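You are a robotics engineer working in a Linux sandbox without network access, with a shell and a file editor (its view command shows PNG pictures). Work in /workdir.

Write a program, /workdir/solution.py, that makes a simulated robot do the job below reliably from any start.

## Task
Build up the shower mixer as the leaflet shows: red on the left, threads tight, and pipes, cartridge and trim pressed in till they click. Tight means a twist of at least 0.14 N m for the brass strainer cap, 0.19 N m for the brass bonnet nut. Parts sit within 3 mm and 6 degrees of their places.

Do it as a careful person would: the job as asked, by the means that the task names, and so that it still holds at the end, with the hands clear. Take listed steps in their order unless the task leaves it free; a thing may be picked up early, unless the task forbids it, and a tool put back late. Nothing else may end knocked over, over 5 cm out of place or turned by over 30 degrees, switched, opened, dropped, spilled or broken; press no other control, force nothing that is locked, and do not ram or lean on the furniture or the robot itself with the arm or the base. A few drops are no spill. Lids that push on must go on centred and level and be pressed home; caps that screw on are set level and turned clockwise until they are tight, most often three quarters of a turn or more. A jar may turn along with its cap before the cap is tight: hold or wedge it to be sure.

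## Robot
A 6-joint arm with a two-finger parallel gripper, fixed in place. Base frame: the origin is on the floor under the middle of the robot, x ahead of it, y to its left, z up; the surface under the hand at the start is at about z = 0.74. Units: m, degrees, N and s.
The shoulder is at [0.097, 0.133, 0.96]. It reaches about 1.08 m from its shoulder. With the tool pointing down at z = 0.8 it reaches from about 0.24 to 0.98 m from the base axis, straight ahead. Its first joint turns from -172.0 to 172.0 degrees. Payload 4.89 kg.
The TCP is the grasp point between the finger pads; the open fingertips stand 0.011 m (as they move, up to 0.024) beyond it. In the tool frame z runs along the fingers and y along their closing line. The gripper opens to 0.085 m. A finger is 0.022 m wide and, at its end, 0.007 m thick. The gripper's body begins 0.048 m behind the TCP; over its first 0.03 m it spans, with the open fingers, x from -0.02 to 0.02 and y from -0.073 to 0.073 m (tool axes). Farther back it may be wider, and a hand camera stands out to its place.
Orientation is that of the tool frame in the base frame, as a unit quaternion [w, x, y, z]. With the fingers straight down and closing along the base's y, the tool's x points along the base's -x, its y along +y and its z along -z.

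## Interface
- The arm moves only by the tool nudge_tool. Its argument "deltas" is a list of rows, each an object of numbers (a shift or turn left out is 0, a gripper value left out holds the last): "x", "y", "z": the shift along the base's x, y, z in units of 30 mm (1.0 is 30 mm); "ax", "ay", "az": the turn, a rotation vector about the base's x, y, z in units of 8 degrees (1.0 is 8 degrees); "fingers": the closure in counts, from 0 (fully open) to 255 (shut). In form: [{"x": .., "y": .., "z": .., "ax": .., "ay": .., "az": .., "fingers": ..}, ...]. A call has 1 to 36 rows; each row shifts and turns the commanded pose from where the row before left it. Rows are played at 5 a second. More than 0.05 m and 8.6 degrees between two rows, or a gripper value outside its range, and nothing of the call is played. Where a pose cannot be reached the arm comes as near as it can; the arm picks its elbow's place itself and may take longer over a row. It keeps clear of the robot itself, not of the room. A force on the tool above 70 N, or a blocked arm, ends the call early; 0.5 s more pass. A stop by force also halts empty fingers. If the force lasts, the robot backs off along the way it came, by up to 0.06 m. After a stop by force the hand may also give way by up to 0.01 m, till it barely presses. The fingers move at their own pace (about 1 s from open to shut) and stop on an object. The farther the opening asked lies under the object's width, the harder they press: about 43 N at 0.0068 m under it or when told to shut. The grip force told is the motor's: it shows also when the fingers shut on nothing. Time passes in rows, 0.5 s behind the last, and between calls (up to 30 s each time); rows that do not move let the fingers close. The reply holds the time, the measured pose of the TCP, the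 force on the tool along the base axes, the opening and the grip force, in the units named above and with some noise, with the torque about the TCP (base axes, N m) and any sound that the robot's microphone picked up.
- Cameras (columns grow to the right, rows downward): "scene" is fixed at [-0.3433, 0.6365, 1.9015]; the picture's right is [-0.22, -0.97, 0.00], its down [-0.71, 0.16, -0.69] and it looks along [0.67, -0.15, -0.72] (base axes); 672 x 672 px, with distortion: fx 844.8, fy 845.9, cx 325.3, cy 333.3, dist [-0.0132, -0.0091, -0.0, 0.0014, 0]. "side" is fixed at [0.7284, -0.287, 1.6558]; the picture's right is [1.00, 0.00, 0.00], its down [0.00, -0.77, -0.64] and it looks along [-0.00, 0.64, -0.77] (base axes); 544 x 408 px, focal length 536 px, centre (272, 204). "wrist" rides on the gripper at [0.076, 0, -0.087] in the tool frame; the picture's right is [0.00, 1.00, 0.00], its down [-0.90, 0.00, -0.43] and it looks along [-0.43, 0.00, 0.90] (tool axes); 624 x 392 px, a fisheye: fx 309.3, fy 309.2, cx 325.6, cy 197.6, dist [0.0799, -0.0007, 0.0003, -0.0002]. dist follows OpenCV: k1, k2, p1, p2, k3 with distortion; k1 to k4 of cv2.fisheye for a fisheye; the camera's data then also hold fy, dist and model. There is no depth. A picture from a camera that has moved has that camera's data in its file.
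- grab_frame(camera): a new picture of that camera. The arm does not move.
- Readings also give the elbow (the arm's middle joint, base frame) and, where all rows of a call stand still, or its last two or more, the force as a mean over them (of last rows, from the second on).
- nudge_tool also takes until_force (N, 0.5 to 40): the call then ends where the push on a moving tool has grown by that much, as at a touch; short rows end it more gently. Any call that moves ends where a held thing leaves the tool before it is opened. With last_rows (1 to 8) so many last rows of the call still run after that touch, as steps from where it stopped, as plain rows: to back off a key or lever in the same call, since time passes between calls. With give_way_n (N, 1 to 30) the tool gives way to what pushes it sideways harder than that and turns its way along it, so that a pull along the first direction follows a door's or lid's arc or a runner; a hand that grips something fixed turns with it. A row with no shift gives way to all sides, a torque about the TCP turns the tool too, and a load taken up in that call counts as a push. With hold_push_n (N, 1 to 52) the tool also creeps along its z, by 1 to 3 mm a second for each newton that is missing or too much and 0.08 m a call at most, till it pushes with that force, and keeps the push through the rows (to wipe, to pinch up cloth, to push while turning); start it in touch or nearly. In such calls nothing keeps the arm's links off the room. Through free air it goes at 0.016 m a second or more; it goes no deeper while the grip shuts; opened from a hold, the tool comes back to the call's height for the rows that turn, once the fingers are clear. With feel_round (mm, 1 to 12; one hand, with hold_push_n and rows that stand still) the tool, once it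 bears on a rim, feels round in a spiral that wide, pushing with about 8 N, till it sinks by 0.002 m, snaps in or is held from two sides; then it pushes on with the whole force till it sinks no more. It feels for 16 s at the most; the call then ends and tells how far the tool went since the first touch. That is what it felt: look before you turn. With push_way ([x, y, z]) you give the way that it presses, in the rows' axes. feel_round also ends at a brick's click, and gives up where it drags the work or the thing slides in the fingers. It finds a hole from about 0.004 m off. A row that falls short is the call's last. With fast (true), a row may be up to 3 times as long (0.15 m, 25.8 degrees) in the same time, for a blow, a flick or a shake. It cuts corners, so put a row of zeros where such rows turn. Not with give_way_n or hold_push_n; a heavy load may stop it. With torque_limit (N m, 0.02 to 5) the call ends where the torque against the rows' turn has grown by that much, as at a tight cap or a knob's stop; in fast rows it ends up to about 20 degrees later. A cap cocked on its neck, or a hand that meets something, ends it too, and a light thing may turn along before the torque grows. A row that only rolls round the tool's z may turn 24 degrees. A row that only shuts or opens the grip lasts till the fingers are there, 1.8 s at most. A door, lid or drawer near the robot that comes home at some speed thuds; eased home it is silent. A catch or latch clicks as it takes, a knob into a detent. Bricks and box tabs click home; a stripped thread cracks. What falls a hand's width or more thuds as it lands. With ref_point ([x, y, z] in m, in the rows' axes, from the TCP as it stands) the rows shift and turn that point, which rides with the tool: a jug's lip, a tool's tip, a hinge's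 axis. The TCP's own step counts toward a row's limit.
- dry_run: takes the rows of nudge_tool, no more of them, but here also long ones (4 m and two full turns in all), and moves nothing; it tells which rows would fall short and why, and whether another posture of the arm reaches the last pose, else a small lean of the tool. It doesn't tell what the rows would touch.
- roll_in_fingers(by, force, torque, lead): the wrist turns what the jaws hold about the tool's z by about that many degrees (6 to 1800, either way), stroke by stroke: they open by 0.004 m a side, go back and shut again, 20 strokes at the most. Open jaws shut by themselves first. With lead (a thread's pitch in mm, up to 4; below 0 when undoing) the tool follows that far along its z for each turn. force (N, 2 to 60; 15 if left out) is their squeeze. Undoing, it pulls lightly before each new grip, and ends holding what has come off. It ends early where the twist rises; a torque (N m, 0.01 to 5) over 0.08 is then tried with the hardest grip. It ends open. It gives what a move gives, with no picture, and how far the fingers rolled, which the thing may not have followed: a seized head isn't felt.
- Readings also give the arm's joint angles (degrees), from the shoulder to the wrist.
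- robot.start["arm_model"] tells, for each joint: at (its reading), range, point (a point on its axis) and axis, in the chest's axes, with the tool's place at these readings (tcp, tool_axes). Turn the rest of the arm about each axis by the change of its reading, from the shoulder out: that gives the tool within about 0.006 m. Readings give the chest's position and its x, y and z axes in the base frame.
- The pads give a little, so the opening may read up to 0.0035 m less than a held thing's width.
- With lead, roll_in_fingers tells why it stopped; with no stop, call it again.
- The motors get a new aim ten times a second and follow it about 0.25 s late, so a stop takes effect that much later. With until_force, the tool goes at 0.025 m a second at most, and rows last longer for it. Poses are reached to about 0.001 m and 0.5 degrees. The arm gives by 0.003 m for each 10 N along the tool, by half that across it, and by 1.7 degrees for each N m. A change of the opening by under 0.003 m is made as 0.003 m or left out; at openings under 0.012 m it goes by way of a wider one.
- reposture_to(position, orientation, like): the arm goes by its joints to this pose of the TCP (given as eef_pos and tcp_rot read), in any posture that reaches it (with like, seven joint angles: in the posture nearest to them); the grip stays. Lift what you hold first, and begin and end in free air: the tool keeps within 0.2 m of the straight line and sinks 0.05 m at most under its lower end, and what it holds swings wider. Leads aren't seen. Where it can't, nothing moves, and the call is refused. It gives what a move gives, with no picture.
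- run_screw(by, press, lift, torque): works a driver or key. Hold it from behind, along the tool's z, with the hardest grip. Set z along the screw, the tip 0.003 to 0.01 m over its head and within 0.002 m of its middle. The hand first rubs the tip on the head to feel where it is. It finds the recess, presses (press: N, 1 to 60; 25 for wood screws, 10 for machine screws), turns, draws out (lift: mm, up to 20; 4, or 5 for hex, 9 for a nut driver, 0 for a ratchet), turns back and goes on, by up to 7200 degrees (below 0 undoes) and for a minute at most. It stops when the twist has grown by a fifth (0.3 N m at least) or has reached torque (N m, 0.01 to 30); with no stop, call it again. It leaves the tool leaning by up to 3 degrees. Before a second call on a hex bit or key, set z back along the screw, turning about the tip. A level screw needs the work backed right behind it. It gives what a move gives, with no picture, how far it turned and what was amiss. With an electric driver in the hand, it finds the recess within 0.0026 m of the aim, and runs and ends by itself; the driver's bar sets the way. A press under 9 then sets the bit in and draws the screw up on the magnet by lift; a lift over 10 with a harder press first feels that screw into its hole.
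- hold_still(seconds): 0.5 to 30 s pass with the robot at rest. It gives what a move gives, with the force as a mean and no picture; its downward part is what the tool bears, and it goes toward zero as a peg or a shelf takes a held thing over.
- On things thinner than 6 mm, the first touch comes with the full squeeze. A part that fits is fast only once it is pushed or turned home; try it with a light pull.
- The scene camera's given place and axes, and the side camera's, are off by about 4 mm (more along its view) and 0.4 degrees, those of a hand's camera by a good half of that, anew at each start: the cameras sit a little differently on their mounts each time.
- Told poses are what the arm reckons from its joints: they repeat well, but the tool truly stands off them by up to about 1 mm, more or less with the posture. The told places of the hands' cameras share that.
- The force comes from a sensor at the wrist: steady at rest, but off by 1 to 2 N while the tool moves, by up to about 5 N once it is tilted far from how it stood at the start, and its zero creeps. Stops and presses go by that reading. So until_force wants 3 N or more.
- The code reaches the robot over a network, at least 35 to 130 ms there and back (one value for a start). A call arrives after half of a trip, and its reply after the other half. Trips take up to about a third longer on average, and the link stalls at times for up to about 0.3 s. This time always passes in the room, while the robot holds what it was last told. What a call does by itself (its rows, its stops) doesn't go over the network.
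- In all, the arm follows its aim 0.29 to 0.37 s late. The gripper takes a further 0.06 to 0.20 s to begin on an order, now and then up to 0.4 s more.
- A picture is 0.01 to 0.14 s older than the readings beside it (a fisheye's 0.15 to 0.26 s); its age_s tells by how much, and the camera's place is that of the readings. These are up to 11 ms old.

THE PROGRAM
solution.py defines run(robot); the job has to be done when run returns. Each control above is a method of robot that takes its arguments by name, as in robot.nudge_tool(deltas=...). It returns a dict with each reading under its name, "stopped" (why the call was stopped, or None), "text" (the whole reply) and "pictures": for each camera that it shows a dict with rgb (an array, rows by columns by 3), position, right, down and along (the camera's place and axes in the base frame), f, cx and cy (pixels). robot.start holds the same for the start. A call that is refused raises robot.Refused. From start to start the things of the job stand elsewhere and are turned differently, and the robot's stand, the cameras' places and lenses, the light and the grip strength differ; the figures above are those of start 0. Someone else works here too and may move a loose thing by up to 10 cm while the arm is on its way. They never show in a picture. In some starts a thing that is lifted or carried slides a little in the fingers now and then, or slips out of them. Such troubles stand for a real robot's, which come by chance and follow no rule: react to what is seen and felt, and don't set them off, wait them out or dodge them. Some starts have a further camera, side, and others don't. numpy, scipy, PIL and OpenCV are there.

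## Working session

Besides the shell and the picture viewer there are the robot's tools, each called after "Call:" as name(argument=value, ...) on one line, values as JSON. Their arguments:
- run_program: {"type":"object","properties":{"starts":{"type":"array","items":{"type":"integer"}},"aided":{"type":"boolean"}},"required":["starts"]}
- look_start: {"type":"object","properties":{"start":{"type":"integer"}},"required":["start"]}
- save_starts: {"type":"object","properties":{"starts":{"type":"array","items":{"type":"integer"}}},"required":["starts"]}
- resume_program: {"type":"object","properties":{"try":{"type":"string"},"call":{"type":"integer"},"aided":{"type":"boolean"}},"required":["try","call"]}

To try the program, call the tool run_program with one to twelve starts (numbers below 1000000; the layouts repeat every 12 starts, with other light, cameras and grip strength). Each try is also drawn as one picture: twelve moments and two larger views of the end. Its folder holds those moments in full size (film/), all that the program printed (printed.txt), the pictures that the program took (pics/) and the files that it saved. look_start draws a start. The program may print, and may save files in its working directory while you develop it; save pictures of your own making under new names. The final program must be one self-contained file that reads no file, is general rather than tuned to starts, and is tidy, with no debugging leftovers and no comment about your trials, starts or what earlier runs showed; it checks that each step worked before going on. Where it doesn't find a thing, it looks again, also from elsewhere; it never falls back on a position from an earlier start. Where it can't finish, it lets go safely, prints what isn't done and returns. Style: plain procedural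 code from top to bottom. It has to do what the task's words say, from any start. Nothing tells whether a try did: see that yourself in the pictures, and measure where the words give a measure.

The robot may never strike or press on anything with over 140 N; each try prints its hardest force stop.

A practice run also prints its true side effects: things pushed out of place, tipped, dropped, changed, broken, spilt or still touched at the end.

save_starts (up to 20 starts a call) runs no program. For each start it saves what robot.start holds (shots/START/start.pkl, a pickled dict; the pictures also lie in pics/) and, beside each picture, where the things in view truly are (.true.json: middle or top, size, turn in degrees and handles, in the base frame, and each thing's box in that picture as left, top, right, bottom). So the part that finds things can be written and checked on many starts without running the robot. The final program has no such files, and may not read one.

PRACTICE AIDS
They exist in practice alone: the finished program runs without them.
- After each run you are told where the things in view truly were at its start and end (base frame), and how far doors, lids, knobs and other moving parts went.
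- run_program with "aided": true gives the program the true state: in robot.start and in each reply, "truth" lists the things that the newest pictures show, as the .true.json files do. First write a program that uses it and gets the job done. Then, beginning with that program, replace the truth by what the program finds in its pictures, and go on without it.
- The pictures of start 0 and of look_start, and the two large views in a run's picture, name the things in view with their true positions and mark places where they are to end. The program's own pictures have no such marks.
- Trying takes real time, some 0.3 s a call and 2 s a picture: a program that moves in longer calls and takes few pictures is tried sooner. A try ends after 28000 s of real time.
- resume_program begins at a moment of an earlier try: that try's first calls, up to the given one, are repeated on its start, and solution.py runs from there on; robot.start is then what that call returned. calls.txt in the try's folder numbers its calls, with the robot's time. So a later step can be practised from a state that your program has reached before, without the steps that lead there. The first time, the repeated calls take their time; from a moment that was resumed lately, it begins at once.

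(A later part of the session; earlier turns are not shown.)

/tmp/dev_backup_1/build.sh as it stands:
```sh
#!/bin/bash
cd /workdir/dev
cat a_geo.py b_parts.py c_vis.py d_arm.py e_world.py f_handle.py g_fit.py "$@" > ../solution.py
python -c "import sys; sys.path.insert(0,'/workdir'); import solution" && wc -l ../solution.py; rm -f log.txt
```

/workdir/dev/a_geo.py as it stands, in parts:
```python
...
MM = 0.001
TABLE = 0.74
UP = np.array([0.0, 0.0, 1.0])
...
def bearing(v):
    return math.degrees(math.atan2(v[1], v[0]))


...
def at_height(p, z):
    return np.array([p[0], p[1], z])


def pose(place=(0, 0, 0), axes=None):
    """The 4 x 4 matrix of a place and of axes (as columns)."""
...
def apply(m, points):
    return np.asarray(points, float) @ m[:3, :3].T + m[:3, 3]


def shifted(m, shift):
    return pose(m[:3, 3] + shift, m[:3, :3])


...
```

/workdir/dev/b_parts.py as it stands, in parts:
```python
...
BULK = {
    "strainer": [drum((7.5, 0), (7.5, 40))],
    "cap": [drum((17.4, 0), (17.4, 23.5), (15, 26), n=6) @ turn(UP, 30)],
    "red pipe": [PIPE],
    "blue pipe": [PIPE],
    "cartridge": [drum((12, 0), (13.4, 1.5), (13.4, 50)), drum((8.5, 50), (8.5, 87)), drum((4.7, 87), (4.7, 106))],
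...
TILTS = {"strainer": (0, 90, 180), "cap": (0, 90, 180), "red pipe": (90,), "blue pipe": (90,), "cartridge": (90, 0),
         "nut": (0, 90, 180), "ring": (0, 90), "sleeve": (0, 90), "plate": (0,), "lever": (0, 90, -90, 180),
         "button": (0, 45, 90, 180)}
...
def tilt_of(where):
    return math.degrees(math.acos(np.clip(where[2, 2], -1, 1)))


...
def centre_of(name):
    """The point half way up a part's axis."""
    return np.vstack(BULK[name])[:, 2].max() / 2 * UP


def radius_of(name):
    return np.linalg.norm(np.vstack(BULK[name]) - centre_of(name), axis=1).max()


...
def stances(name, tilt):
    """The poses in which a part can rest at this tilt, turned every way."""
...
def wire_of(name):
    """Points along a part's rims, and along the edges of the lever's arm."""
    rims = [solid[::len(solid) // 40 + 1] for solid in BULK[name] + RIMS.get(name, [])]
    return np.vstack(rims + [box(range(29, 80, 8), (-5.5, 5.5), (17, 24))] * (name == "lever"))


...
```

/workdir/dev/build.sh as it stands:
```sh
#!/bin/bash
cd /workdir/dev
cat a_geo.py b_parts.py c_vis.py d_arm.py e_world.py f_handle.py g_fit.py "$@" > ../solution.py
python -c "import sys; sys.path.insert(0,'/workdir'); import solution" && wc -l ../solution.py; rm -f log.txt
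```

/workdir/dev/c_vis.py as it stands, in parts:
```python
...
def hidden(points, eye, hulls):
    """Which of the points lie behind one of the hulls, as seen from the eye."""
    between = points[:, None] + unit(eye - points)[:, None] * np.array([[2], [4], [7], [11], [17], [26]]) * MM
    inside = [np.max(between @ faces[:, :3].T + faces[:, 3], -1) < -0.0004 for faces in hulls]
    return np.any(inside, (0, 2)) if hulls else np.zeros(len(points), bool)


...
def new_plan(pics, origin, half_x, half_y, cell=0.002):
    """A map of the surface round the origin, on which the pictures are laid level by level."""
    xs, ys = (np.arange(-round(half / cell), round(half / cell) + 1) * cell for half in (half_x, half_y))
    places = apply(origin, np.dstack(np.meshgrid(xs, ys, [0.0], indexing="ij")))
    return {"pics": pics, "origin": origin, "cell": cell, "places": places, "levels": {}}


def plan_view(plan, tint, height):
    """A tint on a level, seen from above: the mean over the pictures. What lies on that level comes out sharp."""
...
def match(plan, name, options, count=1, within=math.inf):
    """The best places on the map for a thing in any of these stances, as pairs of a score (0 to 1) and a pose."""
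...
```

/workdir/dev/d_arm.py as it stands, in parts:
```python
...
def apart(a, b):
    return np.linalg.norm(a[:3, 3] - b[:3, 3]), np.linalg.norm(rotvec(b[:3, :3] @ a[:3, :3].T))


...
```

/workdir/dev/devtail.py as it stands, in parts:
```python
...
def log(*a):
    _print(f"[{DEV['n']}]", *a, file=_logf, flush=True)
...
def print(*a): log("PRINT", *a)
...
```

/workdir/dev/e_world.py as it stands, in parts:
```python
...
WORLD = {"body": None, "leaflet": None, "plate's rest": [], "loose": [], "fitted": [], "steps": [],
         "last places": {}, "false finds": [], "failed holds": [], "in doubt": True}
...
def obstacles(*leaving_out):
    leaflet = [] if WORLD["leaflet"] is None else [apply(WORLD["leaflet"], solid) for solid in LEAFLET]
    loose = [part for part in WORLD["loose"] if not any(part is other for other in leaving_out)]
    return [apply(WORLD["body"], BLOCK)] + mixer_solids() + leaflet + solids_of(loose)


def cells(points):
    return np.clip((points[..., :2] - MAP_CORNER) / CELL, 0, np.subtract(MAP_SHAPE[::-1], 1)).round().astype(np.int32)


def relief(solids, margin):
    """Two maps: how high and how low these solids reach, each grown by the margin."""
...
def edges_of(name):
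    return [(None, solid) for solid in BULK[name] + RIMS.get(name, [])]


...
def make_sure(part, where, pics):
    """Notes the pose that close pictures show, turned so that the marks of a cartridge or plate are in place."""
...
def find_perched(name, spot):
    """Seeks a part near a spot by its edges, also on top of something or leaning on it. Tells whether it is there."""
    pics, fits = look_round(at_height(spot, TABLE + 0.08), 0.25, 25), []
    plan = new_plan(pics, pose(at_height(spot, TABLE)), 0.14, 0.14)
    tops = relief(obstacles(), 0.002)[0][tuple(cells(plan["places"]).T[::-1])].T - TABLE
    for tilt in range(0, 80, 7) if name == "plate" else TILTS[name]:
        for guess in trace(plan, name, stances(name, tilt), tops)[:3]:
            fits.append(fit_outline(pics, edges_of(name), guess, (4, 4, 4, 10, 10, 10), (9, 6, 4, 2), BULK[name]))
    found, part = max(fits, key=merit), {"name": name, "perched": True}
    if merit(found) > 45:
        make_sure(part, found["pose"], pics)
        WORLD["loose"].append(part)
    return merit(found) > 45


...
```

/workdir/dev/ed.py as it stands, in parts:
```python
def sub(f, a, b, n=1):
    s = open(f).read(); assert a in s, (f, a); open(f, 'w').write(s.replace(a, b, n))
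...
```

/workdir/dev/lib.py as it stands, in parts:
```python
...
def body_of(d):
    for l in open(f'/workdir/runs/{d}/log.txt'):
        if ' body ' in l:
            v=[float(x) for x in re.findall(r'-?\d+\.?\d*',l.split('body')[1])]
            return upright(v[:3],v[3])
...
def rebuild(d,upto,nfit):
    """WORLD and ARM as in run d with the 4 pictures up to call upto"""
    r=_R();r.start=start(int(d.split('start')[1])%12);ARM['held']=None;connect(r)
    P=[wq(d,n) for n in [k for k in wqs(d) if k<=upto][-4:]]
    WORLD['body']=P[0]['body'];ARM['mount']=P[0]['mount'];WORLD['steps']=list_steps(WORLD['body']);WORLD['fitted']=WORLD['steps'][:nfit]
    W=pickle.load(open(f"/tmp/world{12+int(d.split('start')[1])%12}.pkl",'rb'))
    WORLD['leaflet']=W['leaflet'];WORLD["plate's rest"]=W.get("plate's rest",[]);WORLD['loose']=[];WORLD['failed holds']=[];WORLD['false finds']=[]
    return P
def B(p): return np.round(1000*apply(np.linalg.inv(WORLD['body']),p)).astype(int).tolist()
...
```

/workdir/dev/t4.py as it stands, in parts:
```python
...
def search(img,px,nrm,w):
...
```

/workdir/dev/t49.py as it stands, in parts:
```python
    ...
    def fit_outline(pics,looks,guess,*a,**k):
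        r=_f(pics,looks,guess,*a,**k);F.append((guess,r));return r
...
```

View /workdir/pics/a.png

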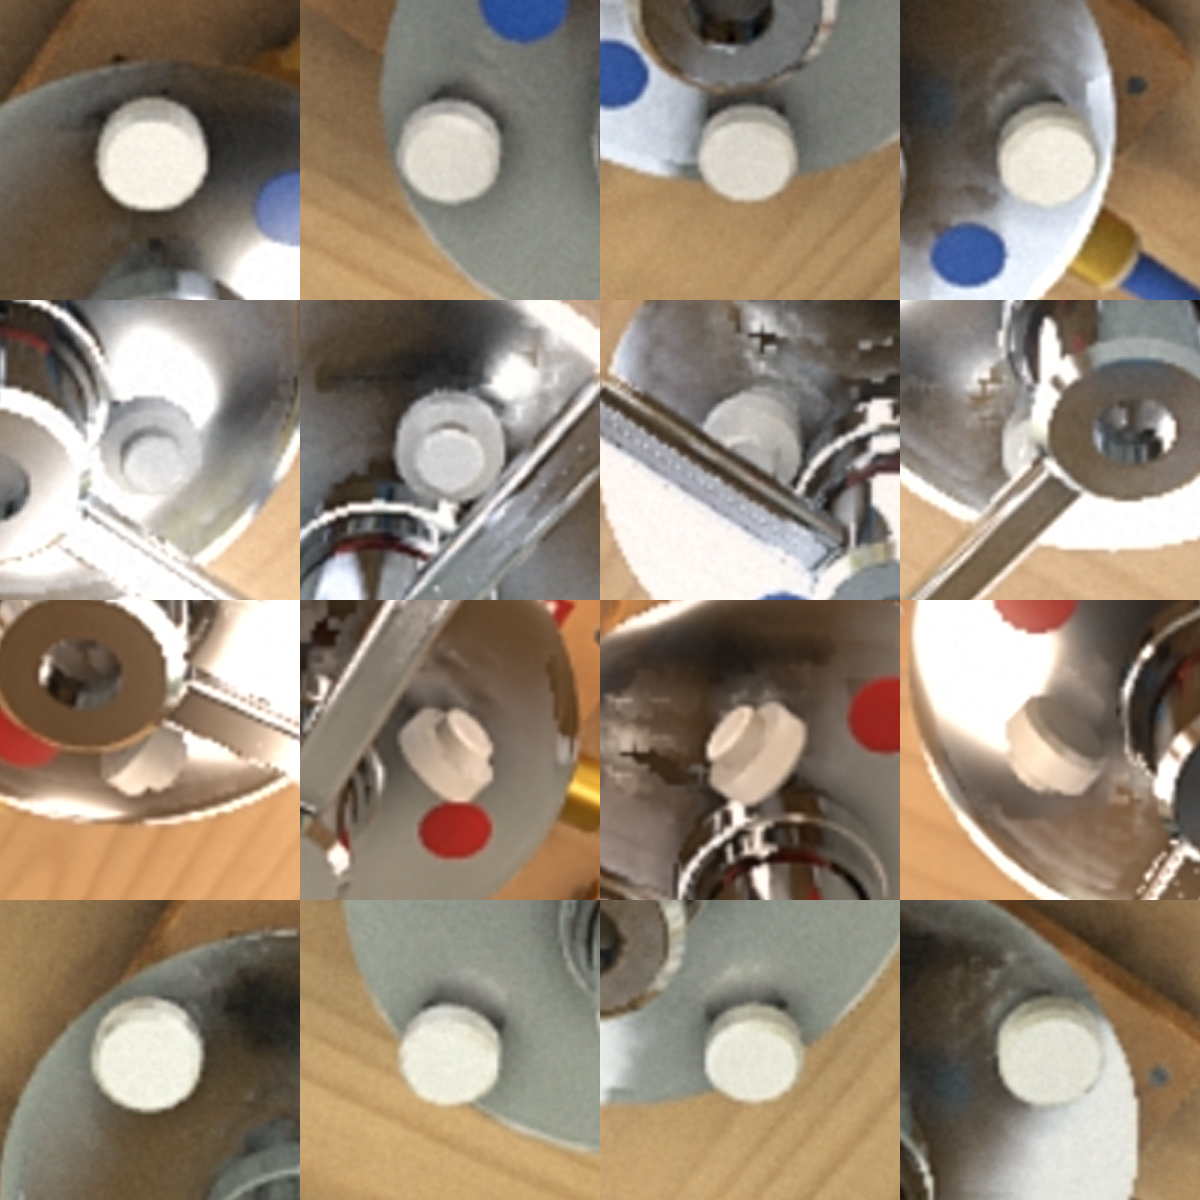

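```bash
cd /workdir; grep -H "EXAM PERCHED" runs/03[01]_start*/log.txt | cut -c1-220 | sed 's#runs/##;s#/log.txt##' | awk '{print}' | head -70; ls runs | grep -c 030
```

```text
031_start135:[437] EXAM PERCHED nut [0, -15, 198] False False [('brass bonnet nut', [-748, -9238, -718], 90)]
031_start135:[469] EXAM PERCHED nut [0, 0, 0] False False [('brass bonnet nut', [-748, -9238, -718], 90)]
031_start135:[501] EXAM PERCHED nut [0, -15, 198] False False [('brass bonnet nut', [-748, -9238, -718], 90)]
031_start136:[582] EXAM PERCHED plate [-20, -71, 202] True ([-36, -104, 66], 45, 'true-own [-0.1, 0.1, -0.0] tilt 45') [('chrome trim plate', [-36, -104, 66], 45)]
031_start136:[682] EXAM PERCHED lever [8, 54, 205] True ([11, 84, 128], 1, 'true-own [-39.3, 17.9, 0.0] tilt 0 dyaw 84.2') [('shower lever', [20, 53, 128], 0)]
031_start136:[720] EXAM PERCHED lever [11, 84, 128] True ([11, 84, 124], 179, 'true-own [1.5, -4.9, -4.7] tilt 0') [('shower lever', [20, 53, 128], 0)]
031_start136:[758] EXAM PERCHED lever [11, 84, 124] True ([12, 85, 124], 180, 'true-own [-0.6, 1.4, -3.6] tilt 0') [('shower lever', [20, 54, 128], 0)]
031_start136:[797] EXAM PERCHED lever [12, 85, 124] True ([11, 85, 128], 1, 'true-own [-0.2, 0.3, -0.6] tilt 0 dyaw 0.4') [('shower lever', [19, 54, 128], 0)]
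031_start136:[892] EXAM PERCHED button [27, 22, 214] False False [('white lever button', [50, 43, 121], 0)]
031_start136:[924] EXAM PERCHED button [0, 0, 0] False False [('white lever button', [50, 43, 121], 0)]
031_start136:[956] EXAM PERCHED button [27, 22, 214] False False [('white lever button', [50, 43, 121], 0)]
031_start137:[643] EXAM PERCHED lever [39, 35, 207] True ([60, 56, 128], 1, 'true-own [-22.2, 11.4, -0.1] tilt 0 dyaw 45.0') [('shower lever', [57, 24, 128], 0)]
031_start137:[780] EXAM PERCHED button [-8, -16, 213] False False [('white lever button', [11, -42, 121], 180)]
031_start137:[812] EXAM PERCHED button [0, 0, 0] False False [('white lever button', [11, -42, 121], 180)]
031_start137:[844] EXAM PERCHED button [-8, -16, 213] False False [('white lever button', [11, -42, 121], 180)]
031_start138:[545] EXAM PERCHED plate [-8, -36, 203] True ([-17, -130, 44], 28, 'true-own [-0.7, 0.6, -1.7] tilt 26') [('chrome trim plate', [-16, -130, 46], 26)]
031_start139:[805] EXAM PERCHED button [-10, -36, 214] False False [('white lever button', [-36, -31, 126], 90)]
031_start139:[837] EXAM PERCHED button [0, 0, 0] False False [('white lever button', [-36, -31, 126], 90)]
031_start139:[869] EXAM PERCHED button [-10, -36, 214] False False [('white lever button', [-36, -31, 126], 90)]
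031_start141:[596] EXAM PERCHED plate [-22, 117, 192] True ([-44, 154, 28], 14, 'true-own [1.4, 0.5, -1.1] tilt 13 dyaw 0.3') [('chrome trim plate', [-44, 155, 29], 13)]
031_start141:[696] EXAM PERCHED lever [8, 13, 206] True ([30, 43, 130], 6, 'true-own [-5.8, 9.3, -0.6] tilt 7 dyaw 20.4') [('shower lever', [24, 13, 134], 7)]
031_start142:[492] EXAM PERCHED sleeve [43, 27, 236] False False [('chrome sleeve', [724, -626, -715], 90)]
031_start142:[524] EXAM PERCHED sleeve [0, 0, 0] False False [('chrome sleeve', [724, -626, -715], 90)]
031_start142:[556] EXAM PERCHED sleeve [43, 27, 236] False False [('chrome sleeve', [724, -626, -715], 90)]
031_start143:[717] EXAM PERCHED button [13, 33, 214] False False [('white lever button', [27, 64, 121], 0)]
031_start143:[749] EXAM PERCHED button [0, 0, 0] False False [('white lever button', [27, 64, 121], 0)]
031_start143:[781] EXAM PERCHED button [13, 33, 214] False False [('white lever button', [27, 64, 121], 0)]
031_start146:[585] EXAM PERCHED plate [-21, -110, 202] True ([-28, -103, 68], 46, 'true-own [0.2, 0.4, 0.7] tilt 46') [('chrome trim plate', [-28, -102, 67], 46)]
031_start146:[690] EXAM PERCHED lever [9, -36, 207] True ([14, -66, 128], 1, 'true-own [0.1, 0.4, -0.0] tilt 0 dyaw 1.2') [('shower lever', [9, -97, 128], 0)]
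12
```

```bash
cd /workdir/dev; cat > t50.py <<'E'
exec(open("/workdir/dev/lib.py").read())
import sys,time
NF={'plate':10,'lever':11,'button':12,'cap':2,'ring':8,'strainer':0,'nut':7,'sleeve':9,'cartridge':6}
def look_round(*a): return P
cases=[]
for f in sorted(glob.glob('/workdir/runs/031_start*/log.txt')):
    for l in open(f):
        m=re.match(r'\[(\d+)\] EXAM PERCHED (\w+) \[(-?\d+), (-?\d+)',l)
        if m: cases.append((f.split('/')[-2],int(m[1]),m[2],int(m[3]),int(m[4])))
for f in sorted(glob.glob('/workdir/runs/030_start*/log.txt')):
    t=open(f).read()
    m=re.search(r'Not fitted: (\w+)',t)
    if m and 'CLOSE PICS' in t: cases.append((f.split('/')[-2],99999,m[1],0,0))
if len(sys.argv)>2: cases=[c for c in cases if c[2] in sys.argv[2:]]
exec(open(sys.argv[1]).read())
_m=merit;good=0
for d,upto,name,x,y in cases:
    P=rebuild(d,upto,NF[name]);t0=time.time();M=[]
    def merit(f): M.append(_m(f));return M[-1]
    tr=[o for p in P for o in p['truth'] if o['name'].endswith(name) and o['centre'][2]>.7][:1]
    ok=find_perched(name,apply(WORLD['body'],(x*MM,y*MM,0)))
    print(d,upto,name,round(time.time()-t0),'s',[(B(np.array(o['centre'])),o['tilt']) for o in tr],ok,round(max(M)),end=' ')
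    if ok:
        w=WORLD['loose'][0]['pose'];c=apply(w,centre_of(name)+(0.032*(name=='lever'),0,0))
        e=np.linalg.norm(c-tr[0]['centre'])*1000 if tr else 999
        print(B(c),round(tilt_of(w)),'err',round(e,1),'OK' if e<5 and abs(tilt_of(w)-tr[0]['tilt'])<50 else 'BAD',end='')
        good+=e<5
    print(flush=True)
print('good',good,'of',len(cases))
E
echo > /tmp/v0.py; python t50.py /tmp/v0.py
```

```text
031_start135 437 nut 2 s [] False -12 
031_start135 469 nut 2 s [] False 17 
031_start135 501 nut 2 s [] False 3 
031_start136 582 plate 15 s [([-36, -105, 66], 45)] True 209 [-36, -104, 66] 45 err 0.2 OK
031_start136 682 lever 10 s [([20, 53, 128], 0)] True 169 [19, 53, 128] 1 err 0.6 OK
031_start136 720 lever 10 s [([20, 53, 128], 0)] True 163 [24, 55, 123] 179 err 6.9 BAD
031_start136 758 lever 11 s [([20, 54, 128], 0)] True 245 [20, 54, 128] 1 err 0.5 OK
031_start136 797 lever 10 s [([19, 54, 128], 0)] True 242 [19, 54, 127] 1 err 0.7 OK
031_start136 892 button 3 s [([50, 43, 121], 0)] False -4 
031_start136 924 button 3 s [([50, 43, 121], 0)] False -12 
031_start136 956 button 3 s [([50, 43, 121], 0)] False 1 
031_start137 643 lever 11 s [([57, 24, 128], 0)] True 258 [56, 24, 128] 1 err 0.9 OK
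031_start137 780 button 4 s [([11, -42, 121], 180)] False -14 
031_start137 812 button 4 s [([11, -42, 121], 180)] False -11 
031_start137 844 button 4 s [([11, -42, 121], 180)] False -16 
031_start138 545 plate 16 s [([-16, -131, 46], 26)] True 168 [-17, -130, 44] 28 err 1.9 OK
031_start139 805 button 3 s [([-36, -31, 126], 90)] False -17 
031_start139 837 button 3 s [([-36, -31, 126], 90)] False 9 
031_start139 869 button 3 s [([-36, -31, 126], 90)] False -16 
031_start141 596 plate 17 s [([-44, 155, 29], 13)] True 309 [-44, 154, 28] 14 err 1.7 OK
031_start141 696 lever 12 s [([24, 13, 134], 7)] True 140 [13, 17, 133] 6 err 11.3 BAD
031_start142 492 sleeve 1 s [] False -32 
031_start142 524 sleeve 1 s [] False -38 
031_start142 556 sleeve 1 s [] False -34 
031_start143 717 button 4 s [([27, 64, 121], 0)] False -10 
031_start143 749 button 4 s [([27, 64, 121], 0)] False 12 
031_start143 781 button 4 s [([27, 64, 121], 0)] False -4 
031_start146 585 plate 17 s [([-28, -102, 67], 46)] True 177 [-28, -103, 68] 46 err 0.8 OK
031_start146 690 lever 12 s [([9, -97, 128], 0)] True 194 [8, -97, 128] 1 err 0.5 OK
030_start123 99999 sleeve 1 s [([-30, 212, 25], 90)] False -37 
030_start125 99999 plate 17 s [([0, -126, 47], 28)] True 159 [0, -127, 47] 28 err 1.0 OK
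030_start126 99999 plate 16 s [([-40, -141, 42], 23)] True 140 [-39, -142, 41] 25 err 1.7 OK
030_start127 99999 button 4 s [([-36, -41, 121], 180)] True 102 [-36, -42, 121] 177 err 0.6 OK
030_start128 99999 button 4 s [] False -10 
030_start129 99999 lever 12 s [([51, 13, 128], 0)] True 230 [51, 13, 128] 0 err 1.0 OK
030_start130 99999 plate 16 s [([-22, -74, 80], 63)] True 84 [-21, -74, 80] 64 err 1.1 OK
030_start131 99999 lever 12 s [([207, 1, 16], 90)] False -82 
030_start133 99999 lever 11 s [([114, -77, 16], 90)] False -42 
good 14 of 38
```

```bash
cd /workdir/dev; cat > /tmp/v1.py <<'E'
def trace(plan, name, options, tops):
    """A few poses in which a part's edges meet those seen, none like another. It has to rest on the tops of things."""
    levels, rim = np.arange(0, 0.18, 0.004)[:, None, None], round(radius_of(name) / plan["cell"]) + 1
    edges = np.array([plan_view(plan, "edge", level) for level in levels.flat]) * (levels > tops)
    edges = np.pad(edges.astype(np.float32), ((0, 2 * rim), (rim, rim), (rim, rim)))
    borne, found, best = levels < cv2.dilate(tops, np.ones((11, 11))) + 0.004, [], []
    wire = wire_of(name)
    wire = wire[~hidden(wire, options[0][2, :3], [ConvexHull(solid).equations for solid in BULK[name]])]
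    for stance in options:
        offsets = (apply(stance, wire) / (plan["cell"], plan["cell"], 0.004)).round().astype(int)
        score = borne * sum(edges[k:, rim + i:, rim + j:][tuple(map(slice, borne.shape))] for i, j, k in offsets)
        for _ in range(4):
            k, i, j = np.unravel_index(score.argmax(), score.shape)
            found.append((score.max(), shifted(stance, plan["places"][i, j] + levels.flat[k] * UP)))
            score[:, max(i - 6, 0):i + 7, max(j - 6, 0):j + 7] = 0
    for _, where in sorted(found, key=lambda entry: -entry[0]):
        if len(best) < 6 and all(max(np.divide(apart(where, other), (0.012, 15))) > 1 for other in best):
            best.append(where)
    return best

def find_perched(name, spot):
    """Seeks a part near a spot by its edges, also on top of something or leaning on it. Tells whether it is there."""
    pics, fits = look_round(at_height(spot, TABLE + 0.08), 0.25, 25), []
    plan = new_plan(pics, pose(at_height(spot, TABLE)), 0.14, 0.14)
    tops = relief(obstacles(), 0.002)[0][tuple(cells(plan["places"]).T[::-1])].T - TABLE
    for tilt in range(0, 80, 7) if name == "plate" else TILTS[name]:
        for guess in trace(plan, name, stances(name, tilt), tops):
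            fits.append(fit_outline(pics, edges_of(name), guess, (4, 4, 4, 10, 10, 10), (9, 6, 4, 2), BULK[name]))
    found, part = max(fits, key=merit), {"name": name, "perched": True}
    if merit(found) > 45:
        make_sure(part, found["pose"], pics)
        WORLD["loose"].append(part)
    return merit(found) > 45
E
python t50.py /tmp/v1.py button lever nut sleeve
```

```text
031_start135 437 nut 2 s [] False 11 
031_start135 469 nut 2 s [] False 20 
031_start135 501 nut 2 s [] False 3 
031_start136 682 lever 9 s [([20, 53, 128], 0)] True 169 [19, 53, 128] 1 err 0.6 OK
031_start136 720 lever 9 s [([20, 53, 128], 0)] True 227 [19, 53, 127] 1 err 1.0 OK
031_start136 758 lever 9 s [([20, 54, 128], 0)] True 245 [20, 54, 128] 1 err 0.5 OK
031_start136 797 lever 9 s [([19, 54, 128], 0)] True 242 [19, 54, 127] 1 err 0.7 OK
031_start136 892 button 3 s [([50, 43, 121], 0)] True 79 [50, 42, 120] 3 err 1.4 OK
031_start136 924 button 3 s [([50, 43, 121], 0)] True 60 [50, 42, 120] 3 err 1.3 OK
031_start136 956 button 3 s [([50, 43, 121], 0)] True 70 [50, 42, 120] 4 err 1.5 OK
031_start137 643 lever 9 s [([57, 24, 128], 0)] True 258 [56, 24, 128] 1 err 0.9 OK
031_start137 780 button 3 s [([11, -42, 121], 180)] False -6 
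031_start137 812 button 4 s [([11, -42, 121], 180)] False -8 
031_start137 844 button 4 s [([11, -42, 121], 180)] False 3 
031_start139 805 button 4 s [([-36, -31, 126], 90)] False 24 
031_start139 837 button 3 s [([-36, -31, 126], 90)] False -1 
031_start139 869 button 4 s [([-36, -31, 126], 90)] False 23 
031_start141 696 lever 11 s [([24, 13, 134], 7)] True 153 [5, 24, 133] 6 err 21.3 BAD
031_start142 492 sleeve 1 s [] False -32 
031_start142 524 sleeve 1 s [] False -38 
031_start142 556 sleeve 1 s [] False -34 
031_start143 717 button 4 s [([27, 64, 121], 0)] True 70 [26, 65, 120] 2 err 1.1 OK
031_start143 749 button 4 s [([27, 64, 121], 0)] True 80 [26, 65, 120] 1 err 1.3 OK
031_start143 781 button 4 s [([27, 64, 121], 0)] True 75 [26, 65, 120] 2 err 1.3 OK
031_start146 690 lever 11 s [([9, -97, 128], 0)] True 194 [8, -97, 128] 1 err 0.5 OK
030_start123 99999 sleeve 1 s [([-30, 212, 25], 90)] False -37 
030_start127 99999 button 4 s [([-36, -41, 121], 180)] True 102 [-36, -42, 121] 177 err 0.6 OK
030_start128 99999 button 4 s [] False 5 
030_start129 99999 lever 11 s [([51, 13, 128], 0)] True 230 [51, 13, 128] 0 err 1.0 OK
030_start131 99999 lever 11 s [([207, 1, 16], 90)] False 3 
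030_start133 99999 lever 11 s [([114, -77, 16], 90)] False -8 
good 14 of 31
```

```bash
cd /workdir/dev; sed 's/    plan = new_plan(pics, pose(at_height(spot, TABLE)), 0.14, 0.14)/    pics = [without(pic, solids_of([part for part in WORLD["fitted"] if part["name"] == "lever"])) for pic in pics]\n&/' /tmp/v1.py > /tmp/v2.py; python t50.py /tmp/v2.py button; cat > /tmp/dbg.py <<'E'
exec(open('/tmp/v2.py').read())
_f=fit_outline
def fit_outline(pics,looks,guess,*a,**k):
    r=_f(pics,looks,guess,*a,**k)
    c=apply(r['pose'],centre_of(name))
    if tr and np.linalg.norm(c-tr[0]['centre'])<0.012: print('     ',B(apply(guess,centre_of(name))),round(tilt_of(guess)),'->',B(c),round(tilt_of(r['pose'])),round(bearing(r['pose'][:3,2])),r['hits'],r['points'],round(_m(r)))
    return r
E
python t50.py /tmp/dbg.py button | grep -B6 -E "start13[79]"
```

```text
031_start136 892 button 4 s [([50, 43, 121], 0)] True 79 [50, 42, 120] 3 err 1.4 OK
031_start136 924 button 4 s [([50, 43, 121], 0)] True 65 [51, 42, 120] 4 err 1.3 OK
031_start136 956 button 4 s [([50, 43, 121], 0)] True 70 [50, 42, 120] 4 err 1.5 OK
031_start137 780 button 4 s [([11, -42, 121], 180)] False 6 
031_start137 812 button 4 s [([11, -42, 121], 180)] False 1 
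031_start137 844 button 4 s [([11, -42, 121], 180)] False -1 
031_start139 805 button 4 s [([-36, -31, 126], 90)] False 34 
031_start139 837 button 4 s [([-36, -31, 126], 90)] False 8 
031_start139 869 button 4 s [([-36, -31, 126], 90)] False 26 
031_start143 717 button 4 s [([27, 64, 121], 0)] True 70 [26, 65, 120] 2 err 1.1 OK
031_start143 749 button 4 s [([27, 64, 121], 0)] True 80 [26, 65, 120] 1 err 1.3 OK
031_start143 781 button 4 s [([27, 64, 121], 0)] True 75 [26, 65, 120] 2 err 1.3 OK
030_start127 99999 button 4 s [([-36, -41, 121], 180)] True 101 [-36, -42, 121] 178 err 0.6 OK
030_start128 99999 button 4 s [] False 5 
good 7 of 14
      [48, 43, 127] 45 -> [49, 43, 120] 33 -87 111 174 50
      [50, 45, 127] 45 -> [50, 44, 120] 35 -112 99 178 37
      [48, 40, 127] 45 -> [49, 42, 120] 22 -22 90 174 29
      [48, 43, 123] 45 -> [49, 43, 120] 26 -71 109 171 49
      [50, 39, 127] 45 -> [50, 42, 119] 11 10 109 167 51
031_start136 956 button 4 s [([50, 43, 121], 0)] True 70 [50, 42, 120] 4 err 1.5 OK
031_start137 780 button 4 s [([11, -42, 121], 180)] False 6 
031_start137 812 button 4 s [([11, -42, 121], 180)] False 1 
031_start137 844 button 4 s [([11, -42, 121], 180)] False -1 
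      [-36, -30, 120] 0 -> [-36, -29, 123] 18 64 85 146 34
      [-36, -32, 127] 45 -> [-36, -30, 123] 26 90 74 151 21
031_start139 805 button 4 s [([-36, -31, 126], 90)] False 34 
031_start139 837 button 4 s [([-36, -31, 126], 90)] False 8 
      [-36, -30, 120] 0 -> [-36, -29, 123] 17 65 73 147 22
      [-36, -32, 127] 45 -> [-36, -30, 123] 28 91 78 150 26
      [-36, -32, 127] 45 -> [-36, -30, 123] 28 89 79 151 26
031_start139 869 button 4 s [([-36, -31, 126], 90)] False 26 
```

```bash
cd /workdir/dev; cat ed.py; cat > e.py <<'E'
from ed import *
new=open('/tmp/v1.py').read().split('\ndef find_perched')[0]
s=open('c_vis.py').read()
s=s[:s.index('def trace(')]+new
open('c_vis.py','w').write(s)
sub('e_world.py','stances(name, tilt), tops)[:3]:','stances(name, tilt), tops):')
E
python e.py; tail -22 c_vis.py; echo > /tmp/v0.py; python t50.py /tmp/v0.py plate; ./build.sh; awk 'length>120{print FILENAME": "FNR}' ../solution.py; python -m pyflakes ../solution.py 2>&1 | head
```

```text
def sub(f, a, b, n=1):
    s = open(f).read(); assert a in s, (f, a); open(f, 'w').write(s.replace(a, b, n))
def between(f, a, b, new):
    s = open(f).read(); i = s.index(a); j = s.index(b, i) if b else len(s); open(f, 'w').write(s[:i] + new + s[j:])
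    return found


def trace(plan, name, options, tops):
    """A few poses in which a part's edges meet those seen, none like another. It has to rest on the tops of things."""
    levels, rim = np.arange(0, 0.18, 0.004)[:, None, None], round(radius_of(name) / plan["cell"]) + 1
    edges = np.array([plan_view(plan, "edge", level) for level in levels.flat]) * (levels > tops)
    edges = np.pad(edges.astype(np.float32), ((0, 2 * rim), (rim, rim), (rim, rim)))
    borne, found, best = levels < cv2.dilate(tops, np.ones((11, 11))) + 0.004, [], []
    wire = wire_of(name)
    wire = wire[~hidden(wire, options[0][2, :3], [ConvexHull(solid).equations for solid in BULK[name]])]
    for stance in options:
        offsets = (apply(stance, wire) / (plan["cell"], plan["cell"], 0.004)).round().astype(int)
        score = borne * sum(edges[k:, rim + i:, rim + j:][tuple(map(slice, borne.shape))] for i, j, k in offsets)
        for _ in range(4):
            k, i, j = np.unravel_index(score.argmax(), score.shape)
            found.append((score.max(), shifted(stance, plan["places"][i, j] + levels.flat[k] * UP)))
            score[:, max(i - 6, 0):i + 7, max(j - 6, 0):j + 7] = 0
    for _, where in sorted(found, key=lambda entry: -entry[0]):
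        if len(best) < 6 and all(max(np.divide(apart(where, other), (0.012, 15))) > 1 for other in best):
            best.append(where)
    return best
031_start136 582 plate 15 s [([-36, -105, 66], 45)] True 212 [-36, -104, 66] 45 err 0.2 OK
031_start138 545 plate 14 s [([-16, -131, 46], 26)] True 171 [-17, -130, 44] 28 err 1.9 OK
031_start141 596 plate 14 s [([-44, 155, 29], 13)] True 299 [-44, 154, 28] 14 err 1.4 OK
031_start146 585 plate 13 s [([-28, -102, 67], 46)] True 175 [-28, -103, 68] 46 err 0.9 OK
030_start125 99999 plate 13 s [([0, -126, 47], 28)] True 157 [0, -127, 47] 28 err 1.0 OK
030_start126 99999 plate 13 s [([-40, -141, 42], 23)] True 123 [-39, -142, 41] 25 err 1.7 OK
030_start130 99999 plate 13 s [([-22, -74, 80], 63)] True 84 [-21, -73, 80] 64 err 1.2 OK
good 7 of 7
1635 ../solution.py
python3.13: No module named pyflakes
```

```bash
cd /workdir/dev; mkdir -p old/v30; cp [a-g]_*.py old/v30/; cp ../solution.py old/v30/solution.py
```

```text
(no output)
```

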